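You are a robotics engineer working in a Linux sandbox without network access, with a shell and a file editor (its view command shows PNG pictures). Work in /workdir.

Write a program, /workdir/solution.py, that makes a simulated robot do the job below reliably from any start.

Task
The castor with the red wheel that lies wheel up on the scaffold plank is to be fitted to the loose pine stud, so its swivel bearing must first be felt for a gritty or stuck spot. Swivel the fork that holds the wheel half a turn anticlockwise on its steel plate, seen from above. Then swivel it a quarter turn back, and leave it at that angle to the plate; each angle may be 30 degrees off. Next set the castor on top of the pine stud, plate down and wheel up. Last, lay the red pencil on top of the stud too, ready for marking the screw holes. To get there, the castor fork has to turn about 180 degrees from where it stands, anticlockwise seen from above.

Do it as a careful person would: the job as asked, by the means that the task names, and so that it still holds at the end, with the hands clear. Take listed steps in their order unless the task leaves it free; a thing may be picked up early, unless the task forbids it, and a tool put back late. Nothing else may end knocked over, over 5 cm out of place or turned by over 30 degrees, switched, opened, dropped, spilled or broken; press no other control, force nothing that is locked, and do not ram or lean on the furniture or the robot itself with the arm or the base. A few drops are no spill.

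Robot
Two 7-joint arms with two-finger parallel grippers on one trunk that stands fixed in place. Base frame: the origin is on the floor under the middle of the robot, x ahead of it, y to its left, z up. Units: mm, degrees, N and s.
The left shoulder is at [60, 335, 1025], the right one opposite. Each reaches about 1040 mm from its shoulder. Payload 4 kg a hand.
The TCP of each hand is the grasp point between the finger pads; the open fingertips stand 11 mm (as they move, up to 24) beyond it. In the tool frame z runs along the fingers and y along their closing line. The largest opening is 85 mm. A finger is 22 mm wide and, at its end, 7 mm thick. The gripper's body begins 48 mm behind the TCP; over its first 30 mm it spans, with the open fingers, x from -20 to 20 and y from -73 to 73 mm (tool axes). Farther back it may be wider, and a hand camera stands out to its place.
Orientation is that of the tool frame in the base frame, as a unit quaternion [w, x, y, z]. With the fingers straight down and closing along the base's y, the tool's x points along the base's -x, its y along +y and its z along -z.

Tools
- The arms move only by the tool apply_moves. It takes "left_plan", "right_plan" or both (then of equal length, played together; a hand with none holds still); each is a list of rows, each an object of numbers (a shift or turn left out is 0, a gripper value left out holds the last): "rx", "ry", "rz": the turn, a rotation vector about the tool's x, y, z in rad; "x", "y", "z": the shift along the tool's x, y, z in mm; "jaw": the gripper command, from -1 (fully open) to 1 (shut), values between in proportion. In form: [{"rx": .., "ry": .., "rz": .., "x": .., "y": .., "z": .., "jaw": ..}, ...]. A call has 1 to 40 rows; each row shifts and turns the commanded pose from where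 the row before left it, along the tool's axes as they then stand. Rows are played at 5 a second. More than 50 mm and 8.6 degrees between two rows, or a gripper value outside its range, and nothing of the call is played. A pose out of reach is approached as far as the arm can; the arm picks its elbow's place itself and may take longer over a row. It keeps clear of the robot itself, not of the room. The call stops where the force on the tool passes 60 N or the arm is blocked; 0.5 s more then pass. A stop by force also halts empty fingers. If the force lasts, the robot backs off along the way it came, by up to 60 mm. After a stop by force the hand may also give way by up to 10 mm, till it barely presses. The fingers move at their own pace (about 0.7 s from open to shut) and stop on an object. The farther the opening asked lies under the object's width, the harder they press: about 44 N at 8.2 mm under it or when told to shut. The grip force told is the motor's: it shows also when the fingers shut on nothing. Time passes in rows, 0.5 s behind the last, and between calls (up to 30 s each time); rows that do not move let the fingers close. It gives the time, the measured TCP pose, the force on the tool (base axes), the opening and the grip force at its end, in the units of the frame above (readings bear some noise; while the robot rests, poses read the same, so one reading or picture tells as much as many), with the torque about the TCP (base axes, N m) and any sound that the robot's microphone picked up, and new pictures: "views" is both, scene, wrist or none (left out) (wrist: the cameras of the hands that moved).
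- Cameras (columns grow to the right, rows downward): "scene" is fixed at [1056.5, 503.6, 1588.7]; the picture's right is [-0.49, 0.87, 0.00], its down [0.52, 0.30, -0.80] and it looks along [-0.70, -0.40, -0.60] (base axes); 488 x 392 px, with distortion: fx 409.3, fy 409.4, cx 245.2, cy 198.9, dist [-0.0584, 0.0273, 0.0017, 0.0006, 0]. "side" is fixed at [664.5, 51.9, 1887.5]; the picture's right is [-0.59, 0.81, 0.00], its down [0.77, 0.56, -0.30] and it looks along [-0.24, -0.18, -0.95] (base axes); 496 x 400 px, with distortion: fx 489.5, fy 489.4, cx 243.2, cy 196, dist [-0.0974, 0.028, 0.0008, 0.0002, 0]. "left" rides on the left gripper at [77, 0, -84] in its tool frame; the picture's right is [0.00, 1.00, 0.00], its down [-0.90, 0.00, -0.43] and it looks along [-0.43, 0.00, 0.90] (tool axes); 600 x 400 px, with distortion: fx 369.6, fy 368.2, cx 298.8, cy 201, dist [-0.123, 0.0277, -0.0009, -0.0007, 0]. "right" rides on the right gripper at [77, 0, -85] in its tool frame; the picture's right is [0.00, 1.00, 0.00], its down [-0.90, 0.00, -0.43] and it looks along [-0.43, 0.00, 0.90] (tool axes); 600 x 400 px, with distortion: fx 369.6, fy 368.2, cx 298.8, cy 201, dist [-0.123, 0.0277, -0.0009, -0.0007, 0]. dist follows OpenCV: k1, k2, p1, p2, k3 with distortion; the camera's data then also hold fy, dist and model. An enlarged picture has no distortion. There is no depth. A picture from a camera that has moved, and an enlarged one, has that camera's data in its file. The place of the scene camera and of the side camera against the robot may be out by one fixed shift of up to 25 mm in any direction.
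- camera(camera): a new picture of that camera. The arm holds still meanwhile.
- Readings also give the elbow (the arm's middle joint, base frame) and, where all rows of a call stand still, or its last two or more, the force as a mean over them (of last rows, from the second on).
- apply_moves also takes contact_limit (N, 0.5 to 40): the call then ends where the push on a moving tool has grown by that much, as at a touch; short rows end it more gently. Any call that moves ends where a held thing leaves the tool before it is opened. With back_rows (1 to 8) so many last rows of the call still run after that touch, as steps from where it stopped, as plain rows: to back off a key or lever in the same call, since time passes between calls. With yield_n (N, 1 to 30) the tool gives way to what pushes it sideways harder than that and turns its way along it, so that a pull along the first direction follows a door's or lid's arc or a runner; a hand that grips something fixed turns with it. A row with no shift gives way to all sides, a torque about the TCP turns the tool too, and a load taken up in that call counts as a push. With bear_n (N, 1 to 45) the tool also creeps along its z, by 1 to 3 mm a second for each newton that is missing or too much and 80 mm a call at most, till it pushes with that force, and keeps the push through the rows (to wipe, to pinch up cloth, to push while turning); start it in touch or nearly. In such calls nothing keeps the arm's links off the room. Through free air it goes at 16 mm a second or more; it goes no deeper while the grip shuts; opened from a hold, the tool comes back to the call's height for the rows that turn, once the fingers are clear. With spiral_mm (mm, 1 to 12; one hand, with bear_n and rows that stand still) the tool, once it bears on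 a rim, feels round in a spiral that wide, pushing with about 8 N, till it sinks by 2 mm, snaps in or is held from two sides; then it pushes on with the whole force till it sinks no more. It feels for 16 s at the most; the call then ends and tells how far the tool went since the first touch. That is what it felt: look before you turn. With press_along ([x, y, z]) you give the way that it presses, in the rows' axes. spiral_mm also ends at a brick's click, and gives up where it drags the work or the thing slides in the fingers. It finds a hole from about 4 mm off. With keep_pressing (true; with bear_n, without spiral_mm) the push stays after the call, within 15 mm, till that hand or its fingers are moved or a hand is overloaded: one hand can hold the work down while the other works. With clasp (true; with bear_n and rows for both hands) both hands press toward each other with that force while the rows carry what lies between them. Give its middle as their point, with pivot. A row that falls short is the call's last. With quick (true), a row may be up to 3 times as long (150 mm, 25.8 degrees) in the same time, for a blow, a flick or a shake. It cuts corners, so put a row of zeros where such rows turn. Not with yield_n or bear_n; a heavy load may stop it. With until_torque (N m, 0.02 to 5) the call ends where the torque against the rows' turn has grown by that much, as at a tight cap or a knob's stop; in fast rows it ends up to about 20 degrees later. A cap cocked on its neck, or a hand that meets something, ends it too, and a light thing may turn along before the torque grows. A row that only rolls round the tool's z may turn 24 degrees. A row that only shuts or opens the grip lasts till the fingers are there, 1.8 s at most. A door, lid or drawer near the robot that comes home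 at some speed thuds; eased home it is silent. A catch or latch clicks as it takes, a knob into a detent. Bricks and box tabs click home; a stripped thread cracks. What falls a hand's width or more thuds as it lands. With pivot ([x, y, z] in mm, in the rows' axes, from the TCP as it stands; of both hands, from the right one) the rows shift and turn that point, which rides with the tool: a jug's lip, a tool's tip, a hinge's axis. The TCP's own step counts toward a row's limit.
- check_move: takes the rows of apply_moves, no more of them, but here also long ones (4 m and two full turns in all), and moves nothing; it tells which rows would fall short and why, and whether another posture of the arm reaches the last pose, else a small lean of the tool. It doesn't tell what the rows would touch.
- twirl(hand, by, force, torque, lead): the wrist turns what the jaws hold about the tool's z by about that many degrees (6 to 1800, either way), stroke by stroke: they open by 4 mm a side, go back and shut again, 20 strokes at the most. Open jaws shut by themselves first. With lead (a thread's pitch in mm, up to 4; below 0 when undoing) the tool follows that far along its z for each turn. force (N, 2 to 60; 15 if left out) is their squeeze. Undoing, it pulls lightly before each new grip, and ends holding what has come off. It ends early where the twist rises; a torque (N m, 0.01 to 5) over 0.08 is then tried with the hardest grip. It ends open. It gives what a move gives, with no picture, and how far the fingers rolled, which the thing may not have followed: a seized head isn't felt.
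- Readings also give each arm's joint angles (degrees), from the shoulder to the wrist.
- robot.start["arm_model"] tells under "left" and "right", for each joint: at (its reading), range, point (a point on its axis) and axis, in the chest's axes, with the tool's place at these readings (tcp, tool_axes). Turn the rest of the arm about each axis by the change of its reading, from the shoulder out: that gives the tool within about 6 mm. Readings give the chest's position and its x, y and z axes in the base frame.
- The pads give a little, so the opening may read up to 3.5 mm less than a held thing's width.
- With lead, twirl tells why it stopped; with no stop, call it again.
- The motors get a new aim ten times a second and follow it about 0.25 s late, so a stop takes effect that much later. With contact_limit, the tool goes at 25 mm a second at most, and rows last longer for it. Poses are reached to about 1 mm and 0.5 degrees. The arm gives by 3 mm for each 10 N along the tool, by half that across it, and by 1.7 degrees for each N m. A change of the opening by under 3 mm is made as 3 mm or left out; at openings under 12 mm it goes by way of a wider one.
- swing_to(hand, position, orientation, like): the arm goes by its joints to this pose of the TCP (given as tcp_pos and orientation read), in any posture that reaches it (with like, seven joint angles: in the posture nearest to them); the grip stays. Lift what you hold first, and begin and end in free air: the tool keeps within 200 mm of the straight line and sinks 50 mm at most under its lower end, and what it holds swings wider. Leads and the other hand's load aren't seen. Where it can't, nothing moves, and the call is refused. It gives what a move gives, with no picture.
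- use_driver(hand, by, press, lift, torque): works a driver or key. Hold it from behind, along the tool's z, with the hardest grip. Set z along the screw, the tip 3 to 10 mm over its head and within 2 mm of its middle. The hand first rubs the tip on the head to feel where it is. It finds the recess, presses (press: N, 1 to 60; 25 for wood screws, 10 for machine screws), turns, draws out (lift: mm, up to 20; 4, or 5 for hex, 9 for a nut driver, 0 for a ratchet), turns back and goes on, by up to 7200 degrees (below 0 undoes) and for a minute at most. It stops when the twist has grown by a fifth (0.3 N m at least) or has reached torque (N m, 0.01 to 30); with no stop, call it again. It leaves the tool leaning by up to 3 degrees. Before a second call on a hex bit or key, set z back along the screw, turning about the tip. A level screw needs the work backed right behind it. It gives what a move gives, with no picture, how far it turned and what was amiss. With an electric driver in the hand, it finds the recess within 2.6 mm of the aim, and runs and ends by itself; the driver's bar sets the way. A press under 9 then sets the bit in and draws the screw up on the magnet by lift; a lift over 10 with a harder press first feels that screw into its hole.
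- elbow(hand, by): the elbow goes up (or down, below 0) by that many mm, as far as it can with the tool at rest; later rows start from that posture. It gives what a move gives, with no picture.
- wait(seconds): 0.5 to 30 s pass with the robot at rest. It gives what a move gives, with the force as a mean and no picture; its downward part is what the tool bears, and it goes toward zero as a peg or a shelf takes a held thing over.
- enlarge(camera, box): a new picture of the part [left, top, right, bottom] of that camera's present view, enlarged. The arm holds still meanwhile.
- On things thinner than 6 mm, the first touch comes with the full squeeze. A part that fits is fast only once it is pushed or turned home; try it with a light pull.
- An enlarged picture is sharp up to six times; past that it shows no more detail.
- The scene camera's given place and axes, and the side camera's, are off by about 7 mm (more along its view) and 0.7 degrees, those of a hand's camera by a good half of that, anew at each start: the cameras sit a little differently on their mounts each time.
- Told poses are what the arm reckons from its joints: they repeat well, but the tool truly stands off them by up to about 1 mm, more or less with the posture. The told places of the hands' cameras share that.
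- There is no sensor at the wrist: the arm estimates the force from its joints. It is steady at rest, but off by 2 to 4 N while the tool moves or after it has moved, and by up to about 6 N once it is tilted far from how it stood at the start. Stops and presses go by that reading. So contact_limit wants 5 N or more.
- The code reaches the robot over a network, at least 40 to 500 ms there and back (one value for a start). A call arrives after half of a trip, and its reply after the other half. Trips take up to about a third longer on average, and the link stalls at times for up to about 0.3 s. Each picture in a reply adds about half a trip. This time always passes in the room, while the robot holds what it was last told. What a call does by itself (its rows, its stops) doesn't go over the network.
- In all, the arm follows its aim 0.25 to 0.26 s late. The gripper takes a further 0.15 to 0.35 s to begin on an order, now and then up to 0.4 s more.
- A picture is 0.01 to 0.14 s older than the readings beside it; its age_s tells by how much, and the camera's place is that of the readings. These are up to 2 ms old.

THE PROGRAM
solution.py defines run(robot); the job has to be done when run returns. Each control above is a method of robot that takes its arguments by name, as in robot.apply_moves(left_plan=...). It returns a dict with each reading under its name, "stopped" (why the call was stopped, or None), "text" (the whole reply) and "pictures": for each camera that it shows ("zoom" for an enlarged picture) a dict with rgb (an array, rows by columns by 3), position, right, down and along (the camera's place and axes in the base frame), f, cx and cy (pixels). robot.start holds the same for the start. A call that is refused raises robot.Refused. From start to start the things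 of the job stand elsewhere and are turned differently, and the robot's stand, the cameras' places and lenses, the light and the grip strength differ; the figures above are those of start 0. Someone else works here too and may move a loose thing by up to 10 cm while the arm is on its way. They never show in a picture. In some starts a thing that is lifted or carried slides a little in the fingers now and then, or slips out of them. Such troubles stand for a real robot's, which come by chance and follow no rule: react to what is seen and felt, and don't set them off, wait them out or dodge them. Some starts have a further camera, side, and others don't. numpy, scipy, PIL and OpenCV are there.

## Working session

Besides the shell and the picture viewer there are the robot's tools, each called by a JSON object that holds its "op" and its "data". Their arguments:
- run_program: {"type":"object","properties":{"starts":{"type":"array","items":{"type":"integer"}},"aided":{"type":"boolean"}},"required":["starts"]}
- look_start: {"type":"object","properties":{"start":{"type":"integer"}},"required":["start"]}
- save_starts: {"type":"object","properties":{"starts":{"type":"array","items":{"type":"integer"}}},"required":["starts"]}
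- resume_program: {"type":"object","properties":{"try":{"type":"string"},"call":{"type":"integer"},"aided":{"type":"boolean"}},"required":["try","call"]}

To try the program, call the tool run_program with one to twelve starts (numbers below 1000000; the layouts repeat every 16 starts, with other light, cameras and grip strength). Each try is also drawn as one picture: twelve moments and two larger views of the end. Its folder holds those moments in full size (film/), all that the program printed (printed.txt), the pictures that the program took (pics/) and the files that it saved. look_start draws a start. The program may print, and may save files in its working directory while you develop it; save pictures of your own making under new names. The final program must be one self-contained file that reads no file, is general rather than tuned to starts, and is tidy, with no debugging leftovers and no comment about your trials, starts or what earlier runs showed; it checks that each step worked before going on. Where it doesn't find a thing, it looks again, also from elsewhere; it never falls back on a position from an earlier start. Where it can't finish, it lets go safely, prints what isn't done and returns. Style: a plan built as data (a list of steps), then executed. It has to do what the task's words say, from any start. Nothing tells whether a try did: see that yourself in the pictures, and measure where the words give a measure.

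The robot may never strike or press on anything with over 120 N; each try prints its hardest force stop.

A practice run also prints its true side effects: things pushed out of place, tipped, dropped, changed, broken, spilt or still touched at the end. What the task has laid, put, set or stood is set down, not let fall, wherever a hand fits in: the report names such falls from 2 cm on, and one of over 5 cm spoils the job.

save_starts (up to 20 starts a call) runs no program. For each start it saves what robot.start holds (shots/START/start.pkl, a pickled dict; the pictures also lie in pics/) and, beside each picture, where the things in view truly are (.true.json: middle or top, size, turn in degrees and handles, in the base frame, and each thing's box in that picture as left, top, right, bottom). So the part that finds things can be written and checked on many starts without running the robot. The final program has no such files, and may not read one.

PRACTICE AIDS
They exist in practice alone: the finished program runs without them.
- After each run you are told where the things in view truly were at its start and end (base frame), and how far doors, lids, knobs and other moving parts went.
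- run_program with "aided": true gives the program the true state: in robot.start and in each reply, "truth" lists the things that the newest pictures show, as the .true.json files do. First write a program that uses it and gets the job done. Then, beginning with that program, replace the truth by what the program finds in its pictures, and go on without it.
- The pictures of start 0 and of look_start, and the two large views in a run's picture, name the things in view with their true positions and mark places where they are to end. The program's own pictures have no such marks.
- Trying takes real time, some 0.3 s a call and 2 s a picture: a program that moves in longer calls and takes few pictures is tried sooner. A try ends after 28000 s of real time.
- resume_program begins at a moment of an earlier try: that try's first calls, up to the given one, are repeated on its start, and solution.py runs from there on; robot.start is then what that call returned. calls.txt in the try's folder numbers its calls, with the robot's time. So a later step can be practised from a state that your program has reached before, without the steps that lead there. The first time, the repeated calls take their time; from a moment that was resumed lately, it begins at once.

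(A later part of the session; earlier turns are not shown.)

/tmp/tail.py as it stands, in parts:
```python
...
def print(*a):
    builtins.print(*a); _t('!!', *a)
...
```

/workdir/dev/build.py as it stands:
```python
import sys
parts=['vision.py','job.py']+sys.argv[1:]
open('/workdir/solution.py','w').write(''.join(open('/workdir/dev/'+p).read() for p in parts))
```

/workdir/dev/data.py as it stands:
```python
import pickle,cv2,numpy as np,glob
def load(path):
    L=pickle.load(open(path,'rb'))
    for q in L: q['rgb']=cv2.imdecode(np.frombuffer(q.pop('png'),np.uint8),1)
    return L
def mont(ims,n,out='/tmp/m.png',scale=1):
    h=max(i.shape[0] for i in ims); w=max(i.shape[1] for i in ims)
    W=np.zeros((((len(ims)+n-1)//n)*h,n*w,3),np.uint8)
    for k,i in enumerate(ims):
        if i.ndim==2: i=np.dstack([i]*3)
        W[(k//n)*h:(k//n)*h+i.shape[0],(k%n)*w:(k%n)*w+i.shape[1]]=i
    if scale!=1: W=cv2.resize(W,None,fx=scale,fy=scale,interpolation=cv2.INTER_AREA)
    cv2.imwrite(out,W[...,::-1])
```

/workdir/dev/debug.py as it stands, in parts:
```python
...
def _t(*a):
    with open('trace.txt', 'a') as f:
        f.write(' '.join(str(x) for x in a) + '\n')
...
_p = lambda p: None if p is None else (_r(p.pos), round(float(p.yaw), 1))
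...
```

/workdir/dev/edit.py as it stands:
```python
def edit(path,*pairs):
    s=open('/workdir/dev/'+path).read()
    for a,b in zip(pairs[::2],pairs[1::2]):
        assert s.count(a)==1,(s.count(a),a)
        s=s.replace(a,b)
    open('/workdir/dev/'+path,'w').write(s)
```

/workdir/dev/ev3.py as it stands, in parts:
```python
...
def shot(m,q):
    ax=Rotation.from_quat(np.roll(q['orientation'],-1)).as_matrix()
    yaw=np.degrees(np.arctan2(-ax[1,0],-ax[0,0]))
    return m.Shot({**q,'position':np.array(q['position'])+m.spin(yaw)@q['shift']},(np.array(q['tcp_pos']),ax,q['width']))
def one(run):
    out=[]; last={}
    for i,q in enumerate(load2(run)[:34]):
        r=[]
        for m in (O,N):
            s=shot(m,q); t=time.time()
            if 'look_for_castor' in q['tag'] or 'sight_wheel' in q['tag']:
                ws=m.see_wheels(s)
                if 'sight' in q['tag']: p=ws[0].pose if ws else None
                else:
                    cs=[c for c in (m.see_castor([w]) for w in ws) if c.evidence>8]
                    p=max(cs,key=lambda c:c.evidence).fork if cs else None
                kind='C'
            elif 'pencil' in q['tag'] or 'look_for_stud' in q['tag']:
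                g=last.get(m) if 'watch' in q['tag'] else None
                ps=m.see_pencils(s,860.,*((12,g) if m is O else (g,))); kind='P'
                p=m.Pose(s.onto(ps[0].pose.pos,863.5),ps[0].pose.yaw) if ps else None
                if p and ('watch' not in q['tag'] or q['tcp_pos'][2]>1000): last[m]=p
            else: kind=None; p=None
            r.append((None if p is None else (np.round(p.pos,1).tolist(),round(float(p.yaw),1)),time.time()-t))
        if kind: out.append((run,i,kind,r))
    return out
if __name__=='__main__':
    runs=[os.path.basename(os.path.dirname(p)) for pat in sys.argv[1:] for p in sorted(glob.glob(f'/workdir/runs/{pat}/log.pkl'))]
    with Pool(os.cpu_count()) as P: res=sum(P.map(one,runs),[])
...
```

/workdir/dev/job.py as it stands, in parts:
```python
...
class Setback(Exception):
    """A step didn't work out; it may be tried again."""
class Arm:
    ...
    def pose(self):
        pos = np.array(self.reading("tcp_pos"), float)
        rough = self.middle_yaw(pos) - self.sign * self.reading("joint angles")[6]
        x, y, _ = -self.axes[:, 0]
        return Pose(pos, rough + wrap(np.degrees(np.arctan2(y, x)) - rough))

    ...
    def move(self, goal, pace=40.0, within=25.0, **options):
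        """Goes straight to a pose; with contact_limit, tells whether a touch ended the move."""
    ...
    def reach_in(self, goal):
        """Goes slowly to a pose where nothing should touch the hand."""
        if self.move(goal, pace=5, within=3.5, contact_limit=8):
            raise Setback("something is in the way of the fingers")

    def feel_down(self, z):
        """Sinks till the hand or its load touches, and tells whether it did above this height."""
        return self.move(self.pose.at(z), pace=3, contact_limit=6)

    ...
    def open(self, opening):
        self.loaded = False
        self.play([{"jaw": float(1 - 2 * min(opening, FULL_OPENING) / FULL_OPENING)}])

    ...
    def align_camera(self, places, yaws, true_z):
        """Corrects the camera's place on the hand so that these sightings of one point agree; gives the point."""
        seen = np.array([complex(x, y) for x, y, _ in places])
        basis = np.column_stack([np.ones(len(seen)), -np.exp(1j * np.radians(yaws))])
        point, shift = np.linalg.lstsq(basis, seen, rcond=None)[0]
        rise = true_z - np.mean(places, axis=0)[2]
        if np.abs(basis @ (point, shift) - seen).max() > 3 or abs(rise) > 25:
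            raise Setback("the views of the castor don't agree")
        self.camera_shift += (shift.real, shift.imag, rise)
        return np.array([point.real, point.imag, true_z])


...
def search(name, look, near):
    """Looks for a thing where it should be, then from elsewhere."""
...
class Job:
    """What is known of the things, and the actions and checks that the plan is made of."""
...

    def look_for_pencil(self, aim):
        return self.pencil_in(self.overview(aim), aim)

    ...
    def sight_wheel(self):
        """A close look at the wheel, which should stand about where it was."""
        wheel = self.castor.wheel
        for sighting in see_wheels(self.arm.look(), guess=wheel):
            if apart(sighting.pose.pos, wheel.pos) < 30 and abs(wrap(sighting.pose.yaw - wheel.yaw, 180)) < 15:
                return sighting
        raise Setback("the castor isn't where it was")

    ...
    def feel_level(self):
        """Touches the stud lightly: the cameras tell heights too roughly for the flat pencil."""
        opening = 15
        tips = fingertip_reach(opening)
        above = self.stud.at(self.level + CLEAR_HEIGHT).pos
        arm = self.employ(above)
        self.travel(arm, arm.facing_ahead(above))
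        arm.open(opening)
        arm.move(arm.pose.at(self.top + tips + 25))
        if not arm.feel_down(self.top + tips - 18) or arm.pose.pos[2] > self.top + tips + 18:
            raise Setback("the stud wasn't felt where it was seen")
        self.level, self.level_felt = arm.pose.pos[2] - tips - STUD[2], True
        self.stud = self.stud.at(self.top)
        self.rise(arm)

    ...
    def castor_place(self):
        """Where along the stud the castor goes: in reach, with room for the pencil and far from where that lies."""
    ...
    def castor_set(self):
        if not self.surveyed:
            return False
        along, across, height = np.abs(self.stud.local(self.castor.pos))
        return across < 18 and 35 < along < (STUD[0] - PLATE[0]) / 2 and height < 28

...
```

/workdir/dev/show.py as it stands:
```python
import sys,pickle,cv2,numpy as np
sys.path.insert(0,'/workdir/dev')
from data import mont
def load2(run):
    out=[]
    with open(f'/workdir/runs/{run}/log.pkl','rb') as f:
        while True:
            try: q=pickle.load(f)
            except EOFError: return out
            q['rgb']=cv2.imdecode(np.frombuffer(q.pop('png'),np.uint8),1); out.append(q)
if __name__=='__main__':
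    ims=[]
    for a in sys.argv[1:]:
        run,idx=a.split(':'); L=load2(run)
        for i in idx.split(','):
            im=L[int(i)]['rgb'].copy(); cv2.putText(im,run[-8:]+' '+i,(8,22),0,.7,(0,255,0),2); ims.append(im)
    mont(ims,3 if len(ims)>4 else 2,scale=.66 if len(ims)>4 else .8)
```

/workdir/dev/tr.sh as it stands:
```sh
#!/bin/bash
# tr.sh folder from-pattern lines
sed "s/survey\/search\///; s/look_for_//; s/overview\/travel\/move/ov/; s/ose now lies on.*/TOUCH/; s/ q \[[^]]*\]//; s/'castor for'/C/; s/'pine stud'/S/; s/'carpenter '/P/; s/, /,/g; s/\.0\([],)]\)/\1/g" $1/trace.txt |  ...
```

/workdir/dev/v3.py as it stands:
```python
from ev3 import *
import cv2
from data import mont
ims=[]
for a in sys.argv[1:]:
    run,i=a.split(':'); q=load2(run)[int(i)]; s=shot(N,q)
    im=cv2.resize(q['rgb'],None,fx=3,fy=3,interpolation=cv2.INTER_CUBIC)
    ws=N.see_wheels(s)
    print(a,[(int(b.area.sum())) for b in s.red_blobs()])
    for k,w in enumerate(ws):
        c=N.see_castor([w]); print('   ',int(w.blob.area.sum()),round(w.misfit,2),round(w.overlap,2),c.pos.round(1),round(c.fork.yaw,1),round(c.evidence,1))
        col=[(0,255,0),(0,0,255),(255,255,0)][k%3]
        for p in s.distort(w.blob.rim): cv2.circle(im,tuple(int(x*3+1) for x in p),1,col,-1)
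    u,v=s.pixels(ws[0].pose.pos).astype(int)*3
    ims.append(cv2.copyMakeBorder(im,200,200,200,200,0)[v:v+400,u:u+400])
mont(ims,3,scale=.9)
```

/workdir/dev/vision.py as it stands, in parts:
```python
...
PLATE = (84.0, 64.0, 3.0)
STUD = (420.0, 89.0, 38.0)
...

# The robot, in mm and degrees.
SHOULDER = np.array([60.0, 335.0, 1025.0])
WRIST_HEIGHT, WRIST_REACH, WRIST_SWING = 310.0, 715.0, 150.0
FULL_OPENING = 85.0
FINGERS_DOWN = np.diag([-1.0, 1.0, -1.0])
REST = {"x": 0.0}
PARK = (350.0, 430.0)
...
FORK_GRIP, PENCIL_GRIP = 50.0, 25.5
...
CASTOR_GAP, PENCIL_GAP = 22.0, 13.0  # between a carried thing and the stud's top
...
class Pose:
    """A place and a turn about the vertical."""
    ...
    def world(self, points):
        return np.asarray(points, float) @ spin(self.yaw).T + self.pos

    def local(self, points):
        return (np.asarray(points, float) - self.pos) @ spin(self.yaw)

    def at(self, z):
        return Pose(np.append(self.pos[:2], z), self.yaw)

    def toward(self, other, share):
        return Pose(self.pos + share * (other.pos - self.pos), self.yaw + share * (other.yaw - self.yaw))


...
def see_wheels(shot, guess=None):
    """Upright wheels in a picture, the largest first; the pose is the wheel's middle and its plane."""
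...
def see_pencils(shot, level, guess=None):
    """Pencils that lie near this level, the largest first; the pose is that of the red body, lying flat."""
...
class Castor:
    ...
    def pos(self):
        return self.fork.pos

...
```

```bash
cd /workdir; dev/tr.sh runs/013_start129 "" 34 190; python3 dev/show.py 013_start129:0,1,2,3
```

```text
      first_glimpse [530.1,126.2,840]
3.9 r home_in/castor/overview/employ/travel/move 8 P [349.9,-430.2,1110.3] 311.8 F [-0.4,0.8,0.6] w 85.2 0.0  
5.8 l home_in/castor/ov 6 P [380.5,110.2,1109.9] 6.0 F [-1.7,1.8,0.5] w 85.2 0.0  
   pic 0 home_in/castor/overview {C: ([520,130,871],-0),S: ([530,-30,879],-178),P: ([645,-181,864],28)}
      note_castor (([532.7,130.9,840.3],181.7),0,'ev',44,'turned',0)
7.7 l home_in/stud/ov 2 P [384.7,113.5,1109.6] 6.7 F [-0.9,-0.2,1.3] w 85.2 0.0  
   pic 1 home_in/stud/overview {C: ([520,130,871],-0),S: ([530,-30,879],-178),P: ([645,-181,864],28)}
      see_stud 1.5 ([539.2,-30.5,878.3],3)
10.4 l home_in/stud/ov 5 P [389.1,-30.4,1110.8] 0.2 F [0.3,0.6,0.9] w 85.2 0.1  
   pic 2 home_in/stud/overview {C: ([520,130,871],-0),S: ([530,-30,879],-178),P: ([645,-181,864],28)}
      see_stud 1.81 ([535.2,-32.2,878.3],2.2)
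      pencil_in ([652.2,-188.6,843.8],28.2)
13.2 l feel_level/travel/move 6 P [535.1,-32.6,999.4] -0.3 F [1,2.2,1.1] w 85.2 0.1  
16.5 l feel_level/move 3 P [534.8,-32.8,926.9] -0.2 F [-0.8,2.4,0.6] w 15.2 0.1  
18.1 l feel_level/feel_down/move 16 P [534.6,-33.1,922.3] -0.2 F [0.7,2.7,2.5] w 15.2 0.1 TOUCH
!! Trying to feel the height of the stud: the stud wasn't felt where it was seen
21.2 l let_go/release/rise/move 5 P [534.3,-33,1000] -0.2 F [0,0.8,1.6] w 37.2 0.0  
25.2 l home_in/castor/ov 7 P [383.3,113,1111.3] 6.7 F [0,1.3,1.7] w 84.8 0.0  
   pic 3 home_in/castor/overview {C: ([520,130,871],-0),S: ([530,-30,879],-178),P: ([645,-181,864],28)}
      note_castor (([532.1,130.7,840.8],181.4),0,'ev',44,'turned',0)
27.8 l home_in/stud/ov 5 P [386.1,-32.2,1110.9] 0.3 F [-0.1,0.6,0.8] w 84.8 0.0  
   pic 4 home_in/stud/overview {C: ([520,130,871],-0),S: ([530,-30,879],-178),P: ([645,-181,864],28)}
      see_stud 1.79 ([538.2,-32.1,878.8],1.5)
      pencil_in ([651.6,-188.6,844.3],28.4)
30.7 l feel_level/travel/move 6 P [538.1,-32.8,1000.1] -0.2 F [0.1,2.5,-1] w 84.8 0.1  
33.7 l feel_level/move 3 P [538,-32.2,928] -0.2 F [0.8,2.6,0] w 14.4 0.0  
35.4 l feel_level/feel_down/move 16 P [538.2,-32.2,922.2] -0.2 F [1.2,1.8,1.3] w 14.4 0.0 TOUCH
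!! Trying to feel the height of the stud: the stud wasn't felt where it was seen
38.6 l let_go/release/rise/move 5 P [537.8,-33,1001.5] -0.2 F [-0.6,1.2,1] w 36.4 0.0  
42.5 l home_in/castor/ov 7 P [383.4,112.8,1110.6] 6.8 F [-0.3,2.6,0.4] w 84.8 0.0  
   pic 5 home_in/castor/overview {C: ([520,130,871],-0),S: ([530,-30,879],-178),P: ([645,-181,864],28)}
      note_castor (([532.2,130.6,841],181.4),0,'ev',45,'turned',0)
45.0 l home_in/stud/ov 5 P [387.9,-32,1110.1] 0.1 F [-0.6,2.9,1.7] w 84.8 0.1  
   pic 6 home_in/stud/overview {C: ([520,130,871],-0),S: ([530,-30,879],-178),P: ([645,-181,864],28)}
```

View /tmp/m.png

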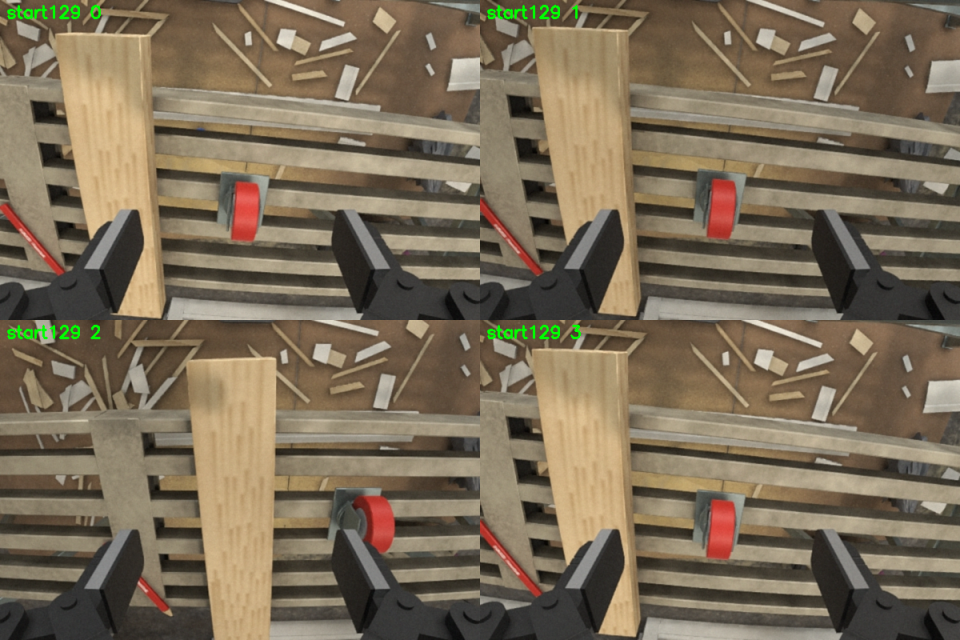

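```bash
cd /workdir/dev; python3 v3.py 013_start129:0 013_start129:2 011_start100:0 013_start130:0; cd ..; for f in runs/01[123]_*/trace.txt; do echo -n "$(echo $f | cut -c6-17) $(grep -m1 first_glimpse $f | sed 's/.*, //;s/]//') $(grep -m1 note_castor $f | sed 's/\].*//;s/.*, //') | "; done; echo; cd dev; python3 - <<'E'
from ev3 import *
q=load2('013_start129')[0]
for m in (O,N):
    s=shot(m,q); print([(w.pose.pos.round(1),round(w.misfit,2),round(w.overlap,2),int(w.blob.area.sum())) for w in m.see_wheels(s)])
E
```

```text
013_start129:0 [1110, 278, 341, 491, 2222]
    2222 0.38 0.94 [532.7 130.9 840.3] 181.7 44.3
013_start129:2 [477, 2416, 143, 2273]
    2416 0.42 0.82 [529.  129.7 847.6] 182.7 35.1
    2273 0.35 0.87 [543.9 149.7 820.4] 188.0 4.8
    143 0.3 0.79 [994.6 567.6 -84. ] -31.6 -9.8
011_start100:0 [1088, 2080]
    2080 0.24 0.97 [517.3  81.8 861. ] 180.7 52.0
013_start130:0 [1154, 275, 336, 543, 2523]
    2523 0.25 0.96 [519.  131.7 853.2] 180.4 52.0
011_start100 862.7 861.0 | 011_start101 853.1 855.8 | 011_start102 861.3 861.5 | 011_start103 837.6 842.3 | 011_start104 857.2 853.9 | 011_start105 852.3 853.9 | 011_start106 854.1 851.2 | 011_start107 852.1 850.2 | 011_start108 852.9 855.3 | 011_start109 853.5 853.4 | 011_start110 848.6 861.1 | 011_start111 864.6 866.6 | 012_start120 849.4 856.6 | 012_start121 852.1 854.8 | 012_start122 858.5 856.9 | 012_start123 847.1 851.0 | 012_start124 849.6 850.9 | 012_start125 853.6 855.2 | 012_start126 856.2 854.8 | 012_start127 870.3 846.3 | 013_start123 847.1 851.1 | 013_start126 856.2 853.1 | 013_start127 870.3 847.9 | 013_start128 857.3 859.2 | 013_start129 840.0 840.3 | 013_start130 821.2 853.2 | 013_start131 839.6 857.5 | 013_start132 848.5 859.5 | 
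[(array([514.7, 130.4, 892.6]), 0.38, 0.94, 2222)]
[(array([514.7, 130.4, 892.6]), 0.38, 0.94, 2222)]
```

View /tmp/m.png

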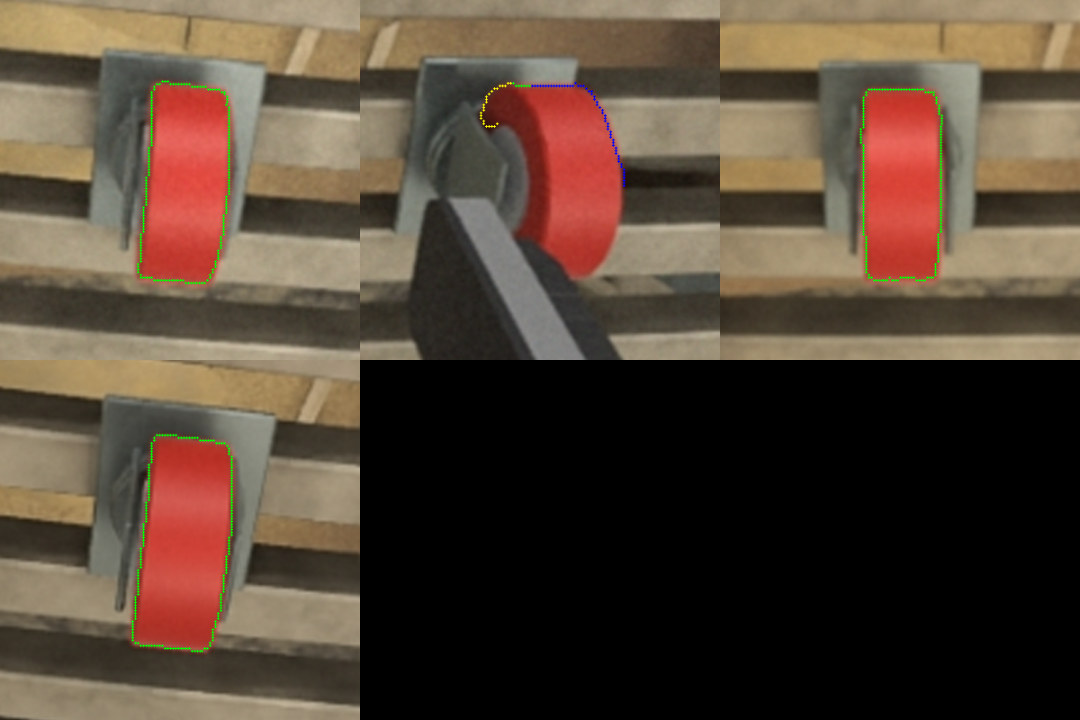

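```bash
cd /workdir/dev; python3 - <<'E'
from edit import edit
edit('job.py', '''        arm.move(arm.pose.at(self.top + tips + 25))
        if not arm.feel_down(self.top + tips - 18) or arm.pose.pos[2] > self.top + tips + 18:
''', '''        arm.move(arm.pose.at(self.top + tips + 50))
        if not arm.feel_down(self.top + tips - 22) or arm.pose.pos[2] > self.top + tips + 42:
''',
'within=3.5, contact_limit=8)', 'within=3.5, contact_limit=TOUCH)',
'pace=3, contact_limit=6)', 'pace=3, contact_limit=TOUCH)',
'(STUD[0] - PLATE[0]) / 2 and height < 28', '(STUD[0] - PLATE[0]) / 2 and height < STUD[2]')
edit('vision.py', '''FULL_OPENING = 85.0
''', '''FULL_OPENING = 85.0
TOUCH = 7.0
''', '# The robot, in mm and degrees.', '# The robot, in mm, degrees and N.')
E
cat > dropc.py <<'E'

_state = {'done': False}
_hold = Job.hold_over_stud
def _hold2(self, aim):
    if _state['done']:
        return _hold(self, aim)
    _state['done'] = True
    st = self.arms[0].robot.start
    import os
    n = int(os.getcwd().split('start')[-1]) if 'start' in os.getcwd() else int(round(st['left_tcp_pos'][0] * 10 + st['right_tcp_pos'][1] * 10))
    target = (20, 32, 42, 55, 68, 80)[n % 6]
    start = self.arm.pose
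    end = Pose(self.stud.world((self.castor_place(), 0, CASTOR_GAP + FORK_GRIP)), start.yaw)
    a0 = abs(self.stud.local(start.pos)[1])
    mid = start.toward(end, (a0 - target) / a0)
    _t('DROP at', target, _p(mid))
    self.arm.move(mid, pace=30)
    self.arm.open(70)
    self.arm.move(self.arm.pose.at(self.level + 170))
    raise Setback(f'dropped for the test at {target}')
Job.hold_over_stud = _hold2
E
python3 build.py debug.py dropc.py
```

```text
(no output)
```

{"op": "run_program", "data": {"starts": [129,133,134,135,136,137], "aided": true}}

```text
start 129: the program ran to its end; ended at 176 s after 95 calls; force stops 0; side effects: none; picture: runs/014_start129/film.png
truly, at the start (base frame, mm): castor fork middle [514.0, 130.0, 886.0], turned to -0.0 degrees (shut 0.0, open 360.0); swivel castor middle [520.0, 130.0, 864.0], turned 180.0 degrees; pine stud middle [530.0, -30.0, 879.0], turned -178.0 degrees; carpenter pencil middle [645.0, -181.0, 864.0], turned 28.0 degrees; castor wheel middle [502.0, 130.0, 912.0], turned to -0.0 degrees (shut 0.0, open 360.0)
truly, at the end (base frame, mm): castor fork middle [471.0, -42.0, 925.0], turned to 91.3 degrees (shut 0.0, open 360.0); swivel castor middle [471.0, -36.0, 903.0], turned -179.0 degrees; pine stud middle [530.0, -30.0, 879.0], turned -178.0 degrees; carpenter pencil middle [633.0, -29.0, 901.0], turned 1.0 degrees; castor wheel middle [472.0, -54.0, 951.0], turned to -14.0 degrees (shut 0.0, open 360.0); casing piece middle [550.0, 730.0, 868.0], turned -177.0 degrees
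truly, parts that move: castor fork turns from 0 (shut) to 360 (open) degrees: -0 at the start, -0 to 180.5 on the way, 91.3 at the end; castor wheel turns from 0 (shut) to 360 (open) degrees: -0 at the start, -14 to -0 on the way, -14 at the end
Trying to set the castor on the stud: dropped for the test at 55
Done.

start 133: the program ran to its end; ended at 192 s after 108 calls; force stops 0; side effects: none; picture: runs/014_start133/film.png
truly, at the start (base frame, mm): castor fork middle [514.0, 80.0, 886.0], turned to -0.0 degrees (shut 0.0, open 360.0); swivel castor middle [520.0, 80.0, 864.0], turned 180.0 degrees; pine stud middle [530.0, -80.0, 879.0], turned -178.0 degrees; carpenter pencil middle [558.0, -229.0, 864.0], turned -175.0 degrees; castor wheel middle [502.0, 80.0, 912.0], turned to -0.0 degrees (shut 0.0, open 360.0); impact driver middle [517.0, -626.0, 891.0], turned -80.0 degrees; battery pack middle [626.0, -596.0, 896.0], turned -80.0 degrees
truly, at the end (base frame, mm): castor fork middle [471.0, -85.0, 925.0], turned to 91.7 degrees (shut 0.0, open 360.0); swivel castor middle [471.0, -78.0, 903.0], turned -179.0 degrees; pine stud middle [530.0, -80.0, 879.0], turned -178.0 degrees; carpenter pencil middle [612.0, -75.0, 901.0], turned -178.0 degrees; castor wheel middle [472.0, -96.0, 951.0], turned to 2.4 degrees (shut 0.0, open 360.0)
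truly, parts that move: castor fork turns from 0 (shut) to 360 (open) degrees: -0 at the start, -0 to 179.1 on the way, 91.7 at the end; castor wheel turns from 0 (shut) to 360 (open) degrees: -0 at the start, -0 to 2.5 on the way, 2.4 at the end; impact driver trigger slides from 0 (shut) to 8 (open) mm: -0 at the start, -0 to -0 on the way, -0 at the end
Trying to set the castor on the stud: dropped for the test at 32
Trying to lay the pencil on the stud: the pencil isn't where it was
Done.

start 134: the program ran to its end; ended at 168 s after 94 calls; force stops 0; side effects: none; picture: runs/014_start134/film.png
truly, at the start (base frame, mm): castor fork middle [514.0, 80.0, 886.0], turned to -0.0 degrees (shut 0.0, open 360.0); swivel castor middle [520.0, 80.0, 864.0], turned -180.0 degrees; pine stud middle [530.0, -80.0, 879.0], turned -178.0 degrees; carpenter pencil middle [523.0, -234.0, 864.0], turned 50.0 degrees; castor wheel middle [502.0, 80.0, 912.0], turned to -0.0 degrees (shut 0.0, open 360.0)
truly, at the end (base frame, mm): castor fork middle [464.0, -87.0, 925.0], turned to 87.1 degrees (shut 0.0, open 360.0); swivel castor middle [464.0, -81.0, 903.0], turned -177.0 degrees; pine stud middle [530.0, -80.0, 879.0], turned -178.0 degrees; carpenter pencil middle [625.0, -79.0, 901.0], turned 2.0 degrees; castor wheel middle [464.0, -99.0, 951.0], turned to -2.9 degrees (shut 0.0, open 360.0); casing piece middle [550.0, 680.0, 868.0], turned -177.0 degrees
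truly, parts that move: castor fork turns from 0 (shut) to 360 (open) degrees: -0 at the start, -0.2 to 179.6 on the way, 87.1 at the end; castor wheel turns from 0 (shut) to 360 (open) degrees: -0 at the start, -3.2 to 0.1 on the way, -2.9 at the end; impact driver trigger slides from 0 (shut) to 8 (open) mm: -0 at the start, -0 to -0 on the way, -0 at the end; impact driver direction switch slides from 0 (shut) to 7 (open) mm: -0 at the start, -0 to -0 on the way, -0 at the end
Trying to set the castor on the stud: dropped for the test at 42
Done.

start 135: the program ran to its end; ended at 124 s after 80 calls; force stops 0; side effects: castor tipped; picture: runs/014_start135/film.png
truly, at the start (base frame, mm): castor fork middle [514.0, 80.0, 886.0], turned to -0.0 degrees (shut 0.0, open 360.0); swivel castor middle [520.0, 80.0, 864.0], turned 180.0 degrees; pine stud middle [530.0, -80.0, 879.0], turned -178.0 degrees; carpenter pencil middle [619.0, -236.0, 864.0], turned -7.0 degrees; castor wheel middle [502.0, 80.0, 912.0], turned to -0.0 degrees (shut 0.0, open 360.0)
truly, at the end (base frame, mm): castor fork middle [539.0, 23.0, 873.0], turned to 67.2 degrees (shut 0.0, open 360.0); swivel castor middle [556.0, 30.0, 859.0], turned -147.0 degrees; pine stud middle [530.0, -80.0, 879.0], turned -178.0 degrees; carpenter pencil middle [619.0, -236.0, 864.0], turned -7.0 degrees; impact driver middle [517.0, -626.0, 891.0], turned -80.0 degrees; impact driver direction switch middle [495.0, -630.0, 887.0], slid to -0.0 (shut 0.0, open 7.0); impact driver trigger middle [517.0, -646.0, 891.0], slid to -0.0 (shut 0.0, open 8.0); impact driver chuck middle [478.0, -708.0, 889.0], turned to 0.8 degrees (shut 0.0, open 360.0); battery pack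 middle [626.0, -596.0, 896.0], turned -80.0 degrees; casing piece middle [550.0, 680.0, 868.0], turned -177.0 degrees; castor wheel middle [520.0, 12.0, 890.0], turned to -65.0 degrees (shut 0.0, open 360.0)
truly, parts that move: castor fork turns from 0 (shut) to 360 (open) degrees: -0 at the start, -0.1 to 178.6 on the way, 67.2 at the end; castor wheel turns from 0 (shut) to 360 (open) degrees: -0 at the start, -65 to 0.2 on the way, -65 at the end; impact driver direction switch slides from 0 (shut) to 7 (open) mm: -0 at the start, -0 to -0 on the way, -0 at the end; impact driver trigger slides from 0 (shut) to 8 (open) mm: -0 at the start, -0 to -0 on the way, -0 at the end; impact driver chuck turns from 0 (shut) to 360 (open) degrees: 0.8 at the start, 0.8 to 0.8 on the way, 0.8 at the end
Trying to set the castor on the stud: dropped for the test at 55
Trying to find the castor and the stud: the castor is nowhere in sight
Trying to find the castor and the stud: the castor is nowhere in sight
Not done: find the castor and the stud; set the castor on the stud; lay the pencil on the stud

start 136: the program ran to its end; ended at 113 s after 75 calls; force stops 0; side effects: castor tipped; picture: runs/014_start136/film.png
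truly, at the start (base frame, mm): castor fork middle [514.0, 130.0, 886.0], turned to -0.0 degrees (shut 0.0, open 360.0); swivel castor middle [520.0, 130.0, 864.0], turned 180.0 degrees; pine stud middle [530.0, -30.0, 879.0], turned -178.0 degrees; carpenter pencil middle [503.0, -180.0, 864.0], turned -171.0 degrees; castor wheel middle [502.0, 130.0, 912.0], turned to -0.0 degrees (shut 0.0, open 360.0); impact driver middle [517.0, -576.0, 891.0], turned -80.0 degrees
truly, at the end (base frame, mm): castor fork middle [568.0, 152.0, 885.0], turned to -8.3 degrees (shut 0.0, open 360.0); swivel castor middle [572.0, 130.0, 890.0], turned 175.0 degrees; pine stud middle [530.0, -30.0, 879.0], turned -178.0 degrees; carpenter pencil middle [503.0, -180.0, 864.0], turned -171.0 degrees; impact driver middle [517.0, -576.0, 891.0], turned -80.0 degrees; impact driver direction switch middle [495.0, -580.0, 887.0], slid to -0.0 (shut 0.0, open 7.0); impact driver trigger middle [517.0, -596.0, 891.0], slid to -0.0 (shut 0.0, open 8.0); impact driver chuck middle [478.0, -658.0, 889.0], turned to 0.8 degrees (shut 0.0, open 360.0); castor wheel middle [559.0, 178.0, 879.0], turned to 4.5 degrees (shut 0.0, open 360.0); battery pack middle [626.0, -546.0, 896.0], turned -80.0 degrees; casing piece middle [550.0, 730.0, 868.0], turned -177.0 degrees
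truly, parts that move: castor fork turns from 0 (shut) to 360 (open) degrees: -0 at the start, -8.3 to 178.9 on the way, -8.3 at the end; castor wheel turns from 0 (shut) to 360 (open) degrees: -0 at the start, -0 to 4.5 on the way, 4.5 at the end; impact driver direction switch slides from 0 (shut) to 7 (open) mm: -0 at the start, -0 to -0 on the way, -0 at the end; impact driver trigger slides from 0 (shut) to 8 (open) mm: -0 at the start, -0 to -0 on the way, -0 at the end; impact driver chuck turns from 0 (shut) to 360 (open) degrees: 0.8 at the start, 0.8 to 0.8 on the way, 0.8 at the end
Trying to set the castor on the stud: dropped for the test at 68
Trying to find the castor and the stud: the castor is nowhere in sight
Trying to find the castor and the stud: the castor is nowhere in sight
Not done: find the castor and the stud; set the castor on the stud; lay the pencil on the stud

start 137: the program ran to its end; ended at 159 s after 91 calls; force stops 0; side effects: none; picture: runs/014_start137/film.png
truly, at the start (base frame, mm): castor fork middle [514.0, 80.0, 886.0], turned to -0.0 degrees (shut 0.0, open 360.0); swivel castor middle [520.0, 80.0, 864.0], turned 180.0 degrees; pine stud middle [530.0, -80.0, 879.0], turned -178.0 degrees; carpenter pencil middle [497.0, -220.0, 864.0], turned 180.0 degrees; castor wheel middle [502.0, 80.0, 912.0], turned to -0.0 degrees (shut 0.0, open 360.0)
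truly, at the end (base frame, mm): castor fork middle [590.0, -82.0, 925.0], turned to 91.5 degrees (shut 0.0, open 360.0); swivel castor middle [590.0, -76.0, 903.0], turned -179.0 degrees; pine stud middle [530.0, -81.0, 879.0], turned -178.0 degrees; carpenter pencil middle [431.0, -84.0, 901.0], turned -178.0 degrees; castor wheel middle [590.0, -94.0, 951.0], turned to -9.5 degrees (shut 0.0, open 360.0)
truly, parts that move: castor fork turns from 0 (shut) to 360 (open) degrees: -0 at the start, -0.4 to 181 on the way, 91.5 at the end; castor wheel turns from 0 (shut) to 360 (open) degrees: -0 at the start, -9.5 to 0.4 on the way, -9.5 at the end; impact driver chuck turns from 0 (shut) to 360 (open) degrees: 0.8 at the start, 0.8 to 0.8 on the way, 0.8 at the end; impact driver trigger slides from 0 (shut) to 8 (open) mm: -0 at the start, -0 to -0 on the way, -0 at the end
Trying to set the castor on the stud: dropped for the test at 80
Done.
```

```bash
cd /workdir; python3 - <<'E'
import glob,re
for kind in ('set_castor/feel_down','lay_pencil/feel_down','feel_level/feel_down'):
    v=[]
    for f in sorted(glob.glob('runs/*/trace.txt')):
        for l in open(f):
            if kind in l and 'now lies' in l:
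                z=float(re.search(r'P \[[^,]*, [^,]*, ([^\]]*)\]',l).group(1)); v.append((round(z,1),f[5:-10].replace('_start',':')))
    v.sort(); print(kind,len(v),v[:3],v[len(v)//2],v[-8:])
E
grep -l "slipped" runs/*/printed.txt; grep -B3 "slipped" runs/0{07,08,09,10}*/trace.txt | sed 's/ q \[[^]]*\]//' | cut -c1-200 | head -30; dev/tr.sh runs/013_start128 DROP 40 150 | grep -B6 slipped
```

```text
set_castor/feel_down 48 [(947.1, '009:23'), (947.2, '009:19'), (947.2, '009:4')] (948.4, '014:133') [(949.3, '012:125'), (949.4, '009:28'), (949.4, '014:129'), (949.4, '014:137'), (949.8, '011:106'), (953.0, '011:107'), (953.7, '012:121'), (954.6, '011:104')]
lay_pencil/feel_down 44 [(922.4, '009:19'), (922.6, '010:21'), (922.6, '011:104')] (923.8, '009:27') [(924.7, '012:125'), (924.9, '009:28'), (924.9, '013:128'), (925.0, '011:108'), (925.2, '013:126'), (925.3, '013:123'), (925.4, '011:103'), (925.6, '009:26')]
feel_level/feel_down 56 [(920.6, '014:136'), (921.5, '008:0'), (921.7, '009:23')] (922.2, '013:130') [(922.5, '011:108'), (922.5, '013:123'), (922.6, '009:24'), (922.6, '010:24'), (922.6, '010:31'), (922.6, '012:125'), (922.9, '011:106'), (923.1, '011:107')]
runs/009_start28/printed.txt
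runs/011_start101/printed.txt
runs/013_start128/printed.txt
runs/009_start28/trace.txt-62.5 r set_castor/move 5 P [521.5, 79.1, 953.8] 271.9 F [1.8, -0.2, -3.5] w 38.0 21.9 q7 43.5  
runs/009_start28/trace.txt-63.6 r set_castor/move 2 P [521.7, 80.4, 962.3] 271.9 F [-0.5, -0.5, -3.6] w 38.0 22.1 q7 43.4  
runs/009_start28/trace.txt-65.2 r set_castor/search/hold_over_stud/move 7 P [574.9, -38.6, 962.4] 273.6 F [-0.3, -0.1, -1.3] w 0.0 15.9 q7 56.3 ng left the tool; the commanded pose is now the measured
runs/009_start28/trace.txt:!! Trying to set the castor on the stud: what the hand held has slipped out
      pencil_in ([473.4,-265.1,863.8],17.2)
138.4 r lay_pencil/grip_pencil/reach_in/move 7 P [415.7,-280.9,886.6] 196.9 F [-0.5,1.2,1] w 28.4 0.1  
   pic 24 lay_pencil/grip_pencil/watch_pencil {C: ([584,-174,910],91.1),S: ([530,-180,879],-178),P: ([461,-269,863],-163)}
      pencil_in ([472,-265.8,863.8],17)
140.5 r lay_pencil/grip_pencil/grip 1 P [415.8,-281,886.8] 196.9 F [-0.5,1.1,1] w 13.9 37.5  
141.9 r lay_pencil/move 5 P [415.4,-282.2,935.6] 196.9 F [1.4,0.8,0] w 0.0 30.2 ng left the tool; the commanded pose is now the measured one 
!! Trying to lay the pencil on the stud: what the hand held has slipped out
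```

```bash
cd /workdir/dev; python3 build.py debug.py; cat > margins.py <<'E'
import glob,re,sys,collections,numpy as np
D=collections.defaultdict(list)
for pat in sys.argv[1:]:
  for f in sorted(glob.glob(f'/workdir/runs/{pat}/trace.txt')):
    n=f.split('/')[-2].replace('_start',':'); tag=''
    for l in open(f):
        if l.startswith('   pic'): tag=l.split()[2]
        k=[t for t in tag.split('/') if t in('look_for_castor','look_for_stud','hold_over_stud','swivel','sight_wheel')]
        k=k[-1] if k else ''
        if 'note_castor' in l: D['plate ev '+k].append((float(re.search(r"'ev', (-?\d+)",l).group(1)),n))
        if 'see_stud' in l: D['stud '+k].append((float(l.split()[1]),n))
        if 'wheel_shows' in l: D['wheel_shows'].append((float(l.split()[1]),n))
        if 'align_camera' in l:
            v=eval(l.split('align_camera')[1]); D['align z'].append((v[2],n)); D['align xy'].append((round(float(np.hypot(*v[:2])),1),n))
        if 'choose_pencil_grip' in l: D['room'].append((float(re.search(r'\((-?\d+)',l).group(1)),n))
        if 'feel_level ' in l and l.startswith('  '): D['level'].append((round(float(l.split()[1]),1),n))
        if 'grip_fork/grip' in l: D['fork w'].append((float(re.search(r' w (\S+)',l).group(1)),n)); D['grip N'].append((float(re.search(r' w \S+ (\S+)',l).group(1)),n))
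for k,v in D.items():
    v.sort(); print(k,len(v),v[:3],'med',v[len(v)//2][0],v[-2:])
E
python3 margins.py '01[1-4]_*'
cat > margins2.py <<'E'
from ev3 import *
import collections
def one2(run):
    out=[]
    for i,q in enumerate(load2(run)[:30]):
        s=shot(N,q); t=q['tag']
        if 'sight_wheel' in t or 'look_for_castor' in t:
            ws=[w for w in N.see_wheels(s) if 870<w.pose.pos[2]<980]
            if ws: w=ws[0]; k='close' if 'sight' in t else 'far'; out+=[('wheel misfit '+k,w.misfit,run,i),('wheel overlap '+k,w.overlap,run,i),('wheel red',np.percentile(s.redness[w.blob.area],80),run,i)]
        if 'watch' in t or 'look_for_pencil' in t:
            ps=N.see_pencils(s,860.)
            if ps: w=ps[0]; k='close' if 'watch' in t else 'far'; out+=[('pencil misfit '+k,w.misfit,run,i),('pencil overlap '+k,w.overlap,run,i),('pencil red',np.percentile(s.redness[w.blob.area],80),run,i)]
            elif 'watch' in t: out.append(('pencil lost',0,run,i))
    return out
if __name__=='__main__':
    runs=[os.path.basename(os.path.dirname(p)) for pat in sys.argv[1:] for p in sorted(glob.glob(f'/workdir/runs/{pat}/log.pkl'))]
    with Pool(2) as P: res=sum(P.map(one2,runs),[])
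    D=collections.defaultdict(list)
    for k,v,r,i in res: D[k].append((round(float(v),2),r.replace('_start',':'),i))
    for k,v in sorted(D.items()):
        v.sort(reverse='misfit' in k); print(k,len(v),v[:4],'med',v[len(v)//2][0])
E
OMP_NUM_THREADS=1 python3 margins2.py '01[134]_*'
```

```text
plate ev look_for_castor 138 [(29.0, '014:129'), (30.0, '013:123'), (34.0, '014:137')] med 42.0 [(56.0, '011:109'), (56.0, '012:120')]
stud look_for_stud 172 [(1.02, '012:122'), (1.19, '012:122'), (1.24, '012:127')] med 1.86 [(2.18, '011:102'), (2.19, '013:128')]
align z 38 [(-3.2, '011:101'), (-3.2, '011:101'), (-2.0, '012:123')] med 1.9 [(16.7, '014:129'), (17.3, '014:129')]
align xy 38 [(0.8, '013:127'), (0.9, '012:127'), (1.1, '011:107')] med 3.4 [(8.8, '014:129'), (8.8, '014:129')]
plate ev sight_wheel 38 [(45.0, '013:127'), (46.0, '012:122'), (46.0, '012:127')] med 50.0 [(52.0, '014:135'), (54.0, '014:133')]
wheel_shows 38 [(0.89, '014:137'), (0.9, '013:123'), (0.9, '013:128')] med 0.94 [(0.98, '011:104'), (0.98, '012:122')]
fork w 38 [(37.8, '012:120'), (37.9, '013:132'), (38.0, '011:101')] med 38.1 [(38.1, '014:137'), (38.1, '014:137')]
grip N 38 [(22.7, '011:100'), (23.4, '013:132'), (25.7, '011:111')] med 37.1 [(41.9, '014:137'), (42.6, '011:105')]
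plate ev swivel 166 [(17.0, '012:122'), (18.0, '014:136'), (20.0, '014:136')] med 37.0 [(45.0, '011:103'), (45.0, '012:121')]
stud hold_over_stud 31 [(1.34, '011:104'), (1.37, '012:127'), (1.38, '012:120')] med 1.53 [(1.64, '012:121'), (1.67, '014:137')]
room 118 [(0.0, '012:120'), (0.0, '012:120'), (0.0, '012:122')] med 25.0 [(62.0, '011:107'), (62.0, '011:107')]
pencil misfit close 101 [(0.45, '013:130', 26), (0.41, '013:127', 23), (0.38, '013:130', 27), (0.34, '013:127', 16)] med 0.21
pencil misfit far 42 [(0.43, '013:127', 21), (0.4, '013:123', 21), (0.38, '013:130', 25), (0.38, '013:130', 21)] med 0.22
pencil overlap close 101 [(0.88, '011:109', 17), (0.88, '013:128', 22), (0.88, '013:128', 23), (0.89, '013:127', 22)] med 0.98
pencil overlap far 42 [(0.79, '013:127', 21), (0.84, '013:132', 21), (0.86, '011:102', 15), (0.89, '013:123', 21)] med 0.93
pencil red 143 [(0.53, '011:100', 18), (0.53, '011:103', 18), (0.53, '013:123', 22), (0.53, '013:130', 22)] med 0.56
wheel misfit close 90 [(0.66, '014:129', 15), (0.62, '014:129', 3), (0.59, '011:109', 5), (0.57, '013:132', 5)] med 0.31
wheel misfit far 113 [(1.0, '014:135', 13), (0.99, '014:136', 21), (0.98, '014:136', 14), (0.89, '014:135', 23)] med 0.31
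wheel overlap close 90 [(0.76, '014:129', 16), (0.76, '014:133', 16), (0.76, '014:135', 4), (0.77, '011:101', 15)] med 0.96
wheel overlap far 113 [(0.44, '014:133', 12), (0.5, '014:136', 12), (0.5, '014:136', 19), (0.56, '014:136', 23)] med 0.67
wheel red 203 [(0.55, '011:103', 4), (0.55, '011:103', 5), (0.55, '014:129', 16), (0.55, '014:136', 14)] med 0.59
```

```bash
cd /workdir/dev; python3 - <<'E'
from edit import edit
edit('job.py', 'or abs(rise) > 25:', 'or abs(rise) > 35:', 'wheel.pos) < 30 and', 'wheel.pos) < 60 and')
E
python3 build.py debug.py
```

```text
(no output)
```

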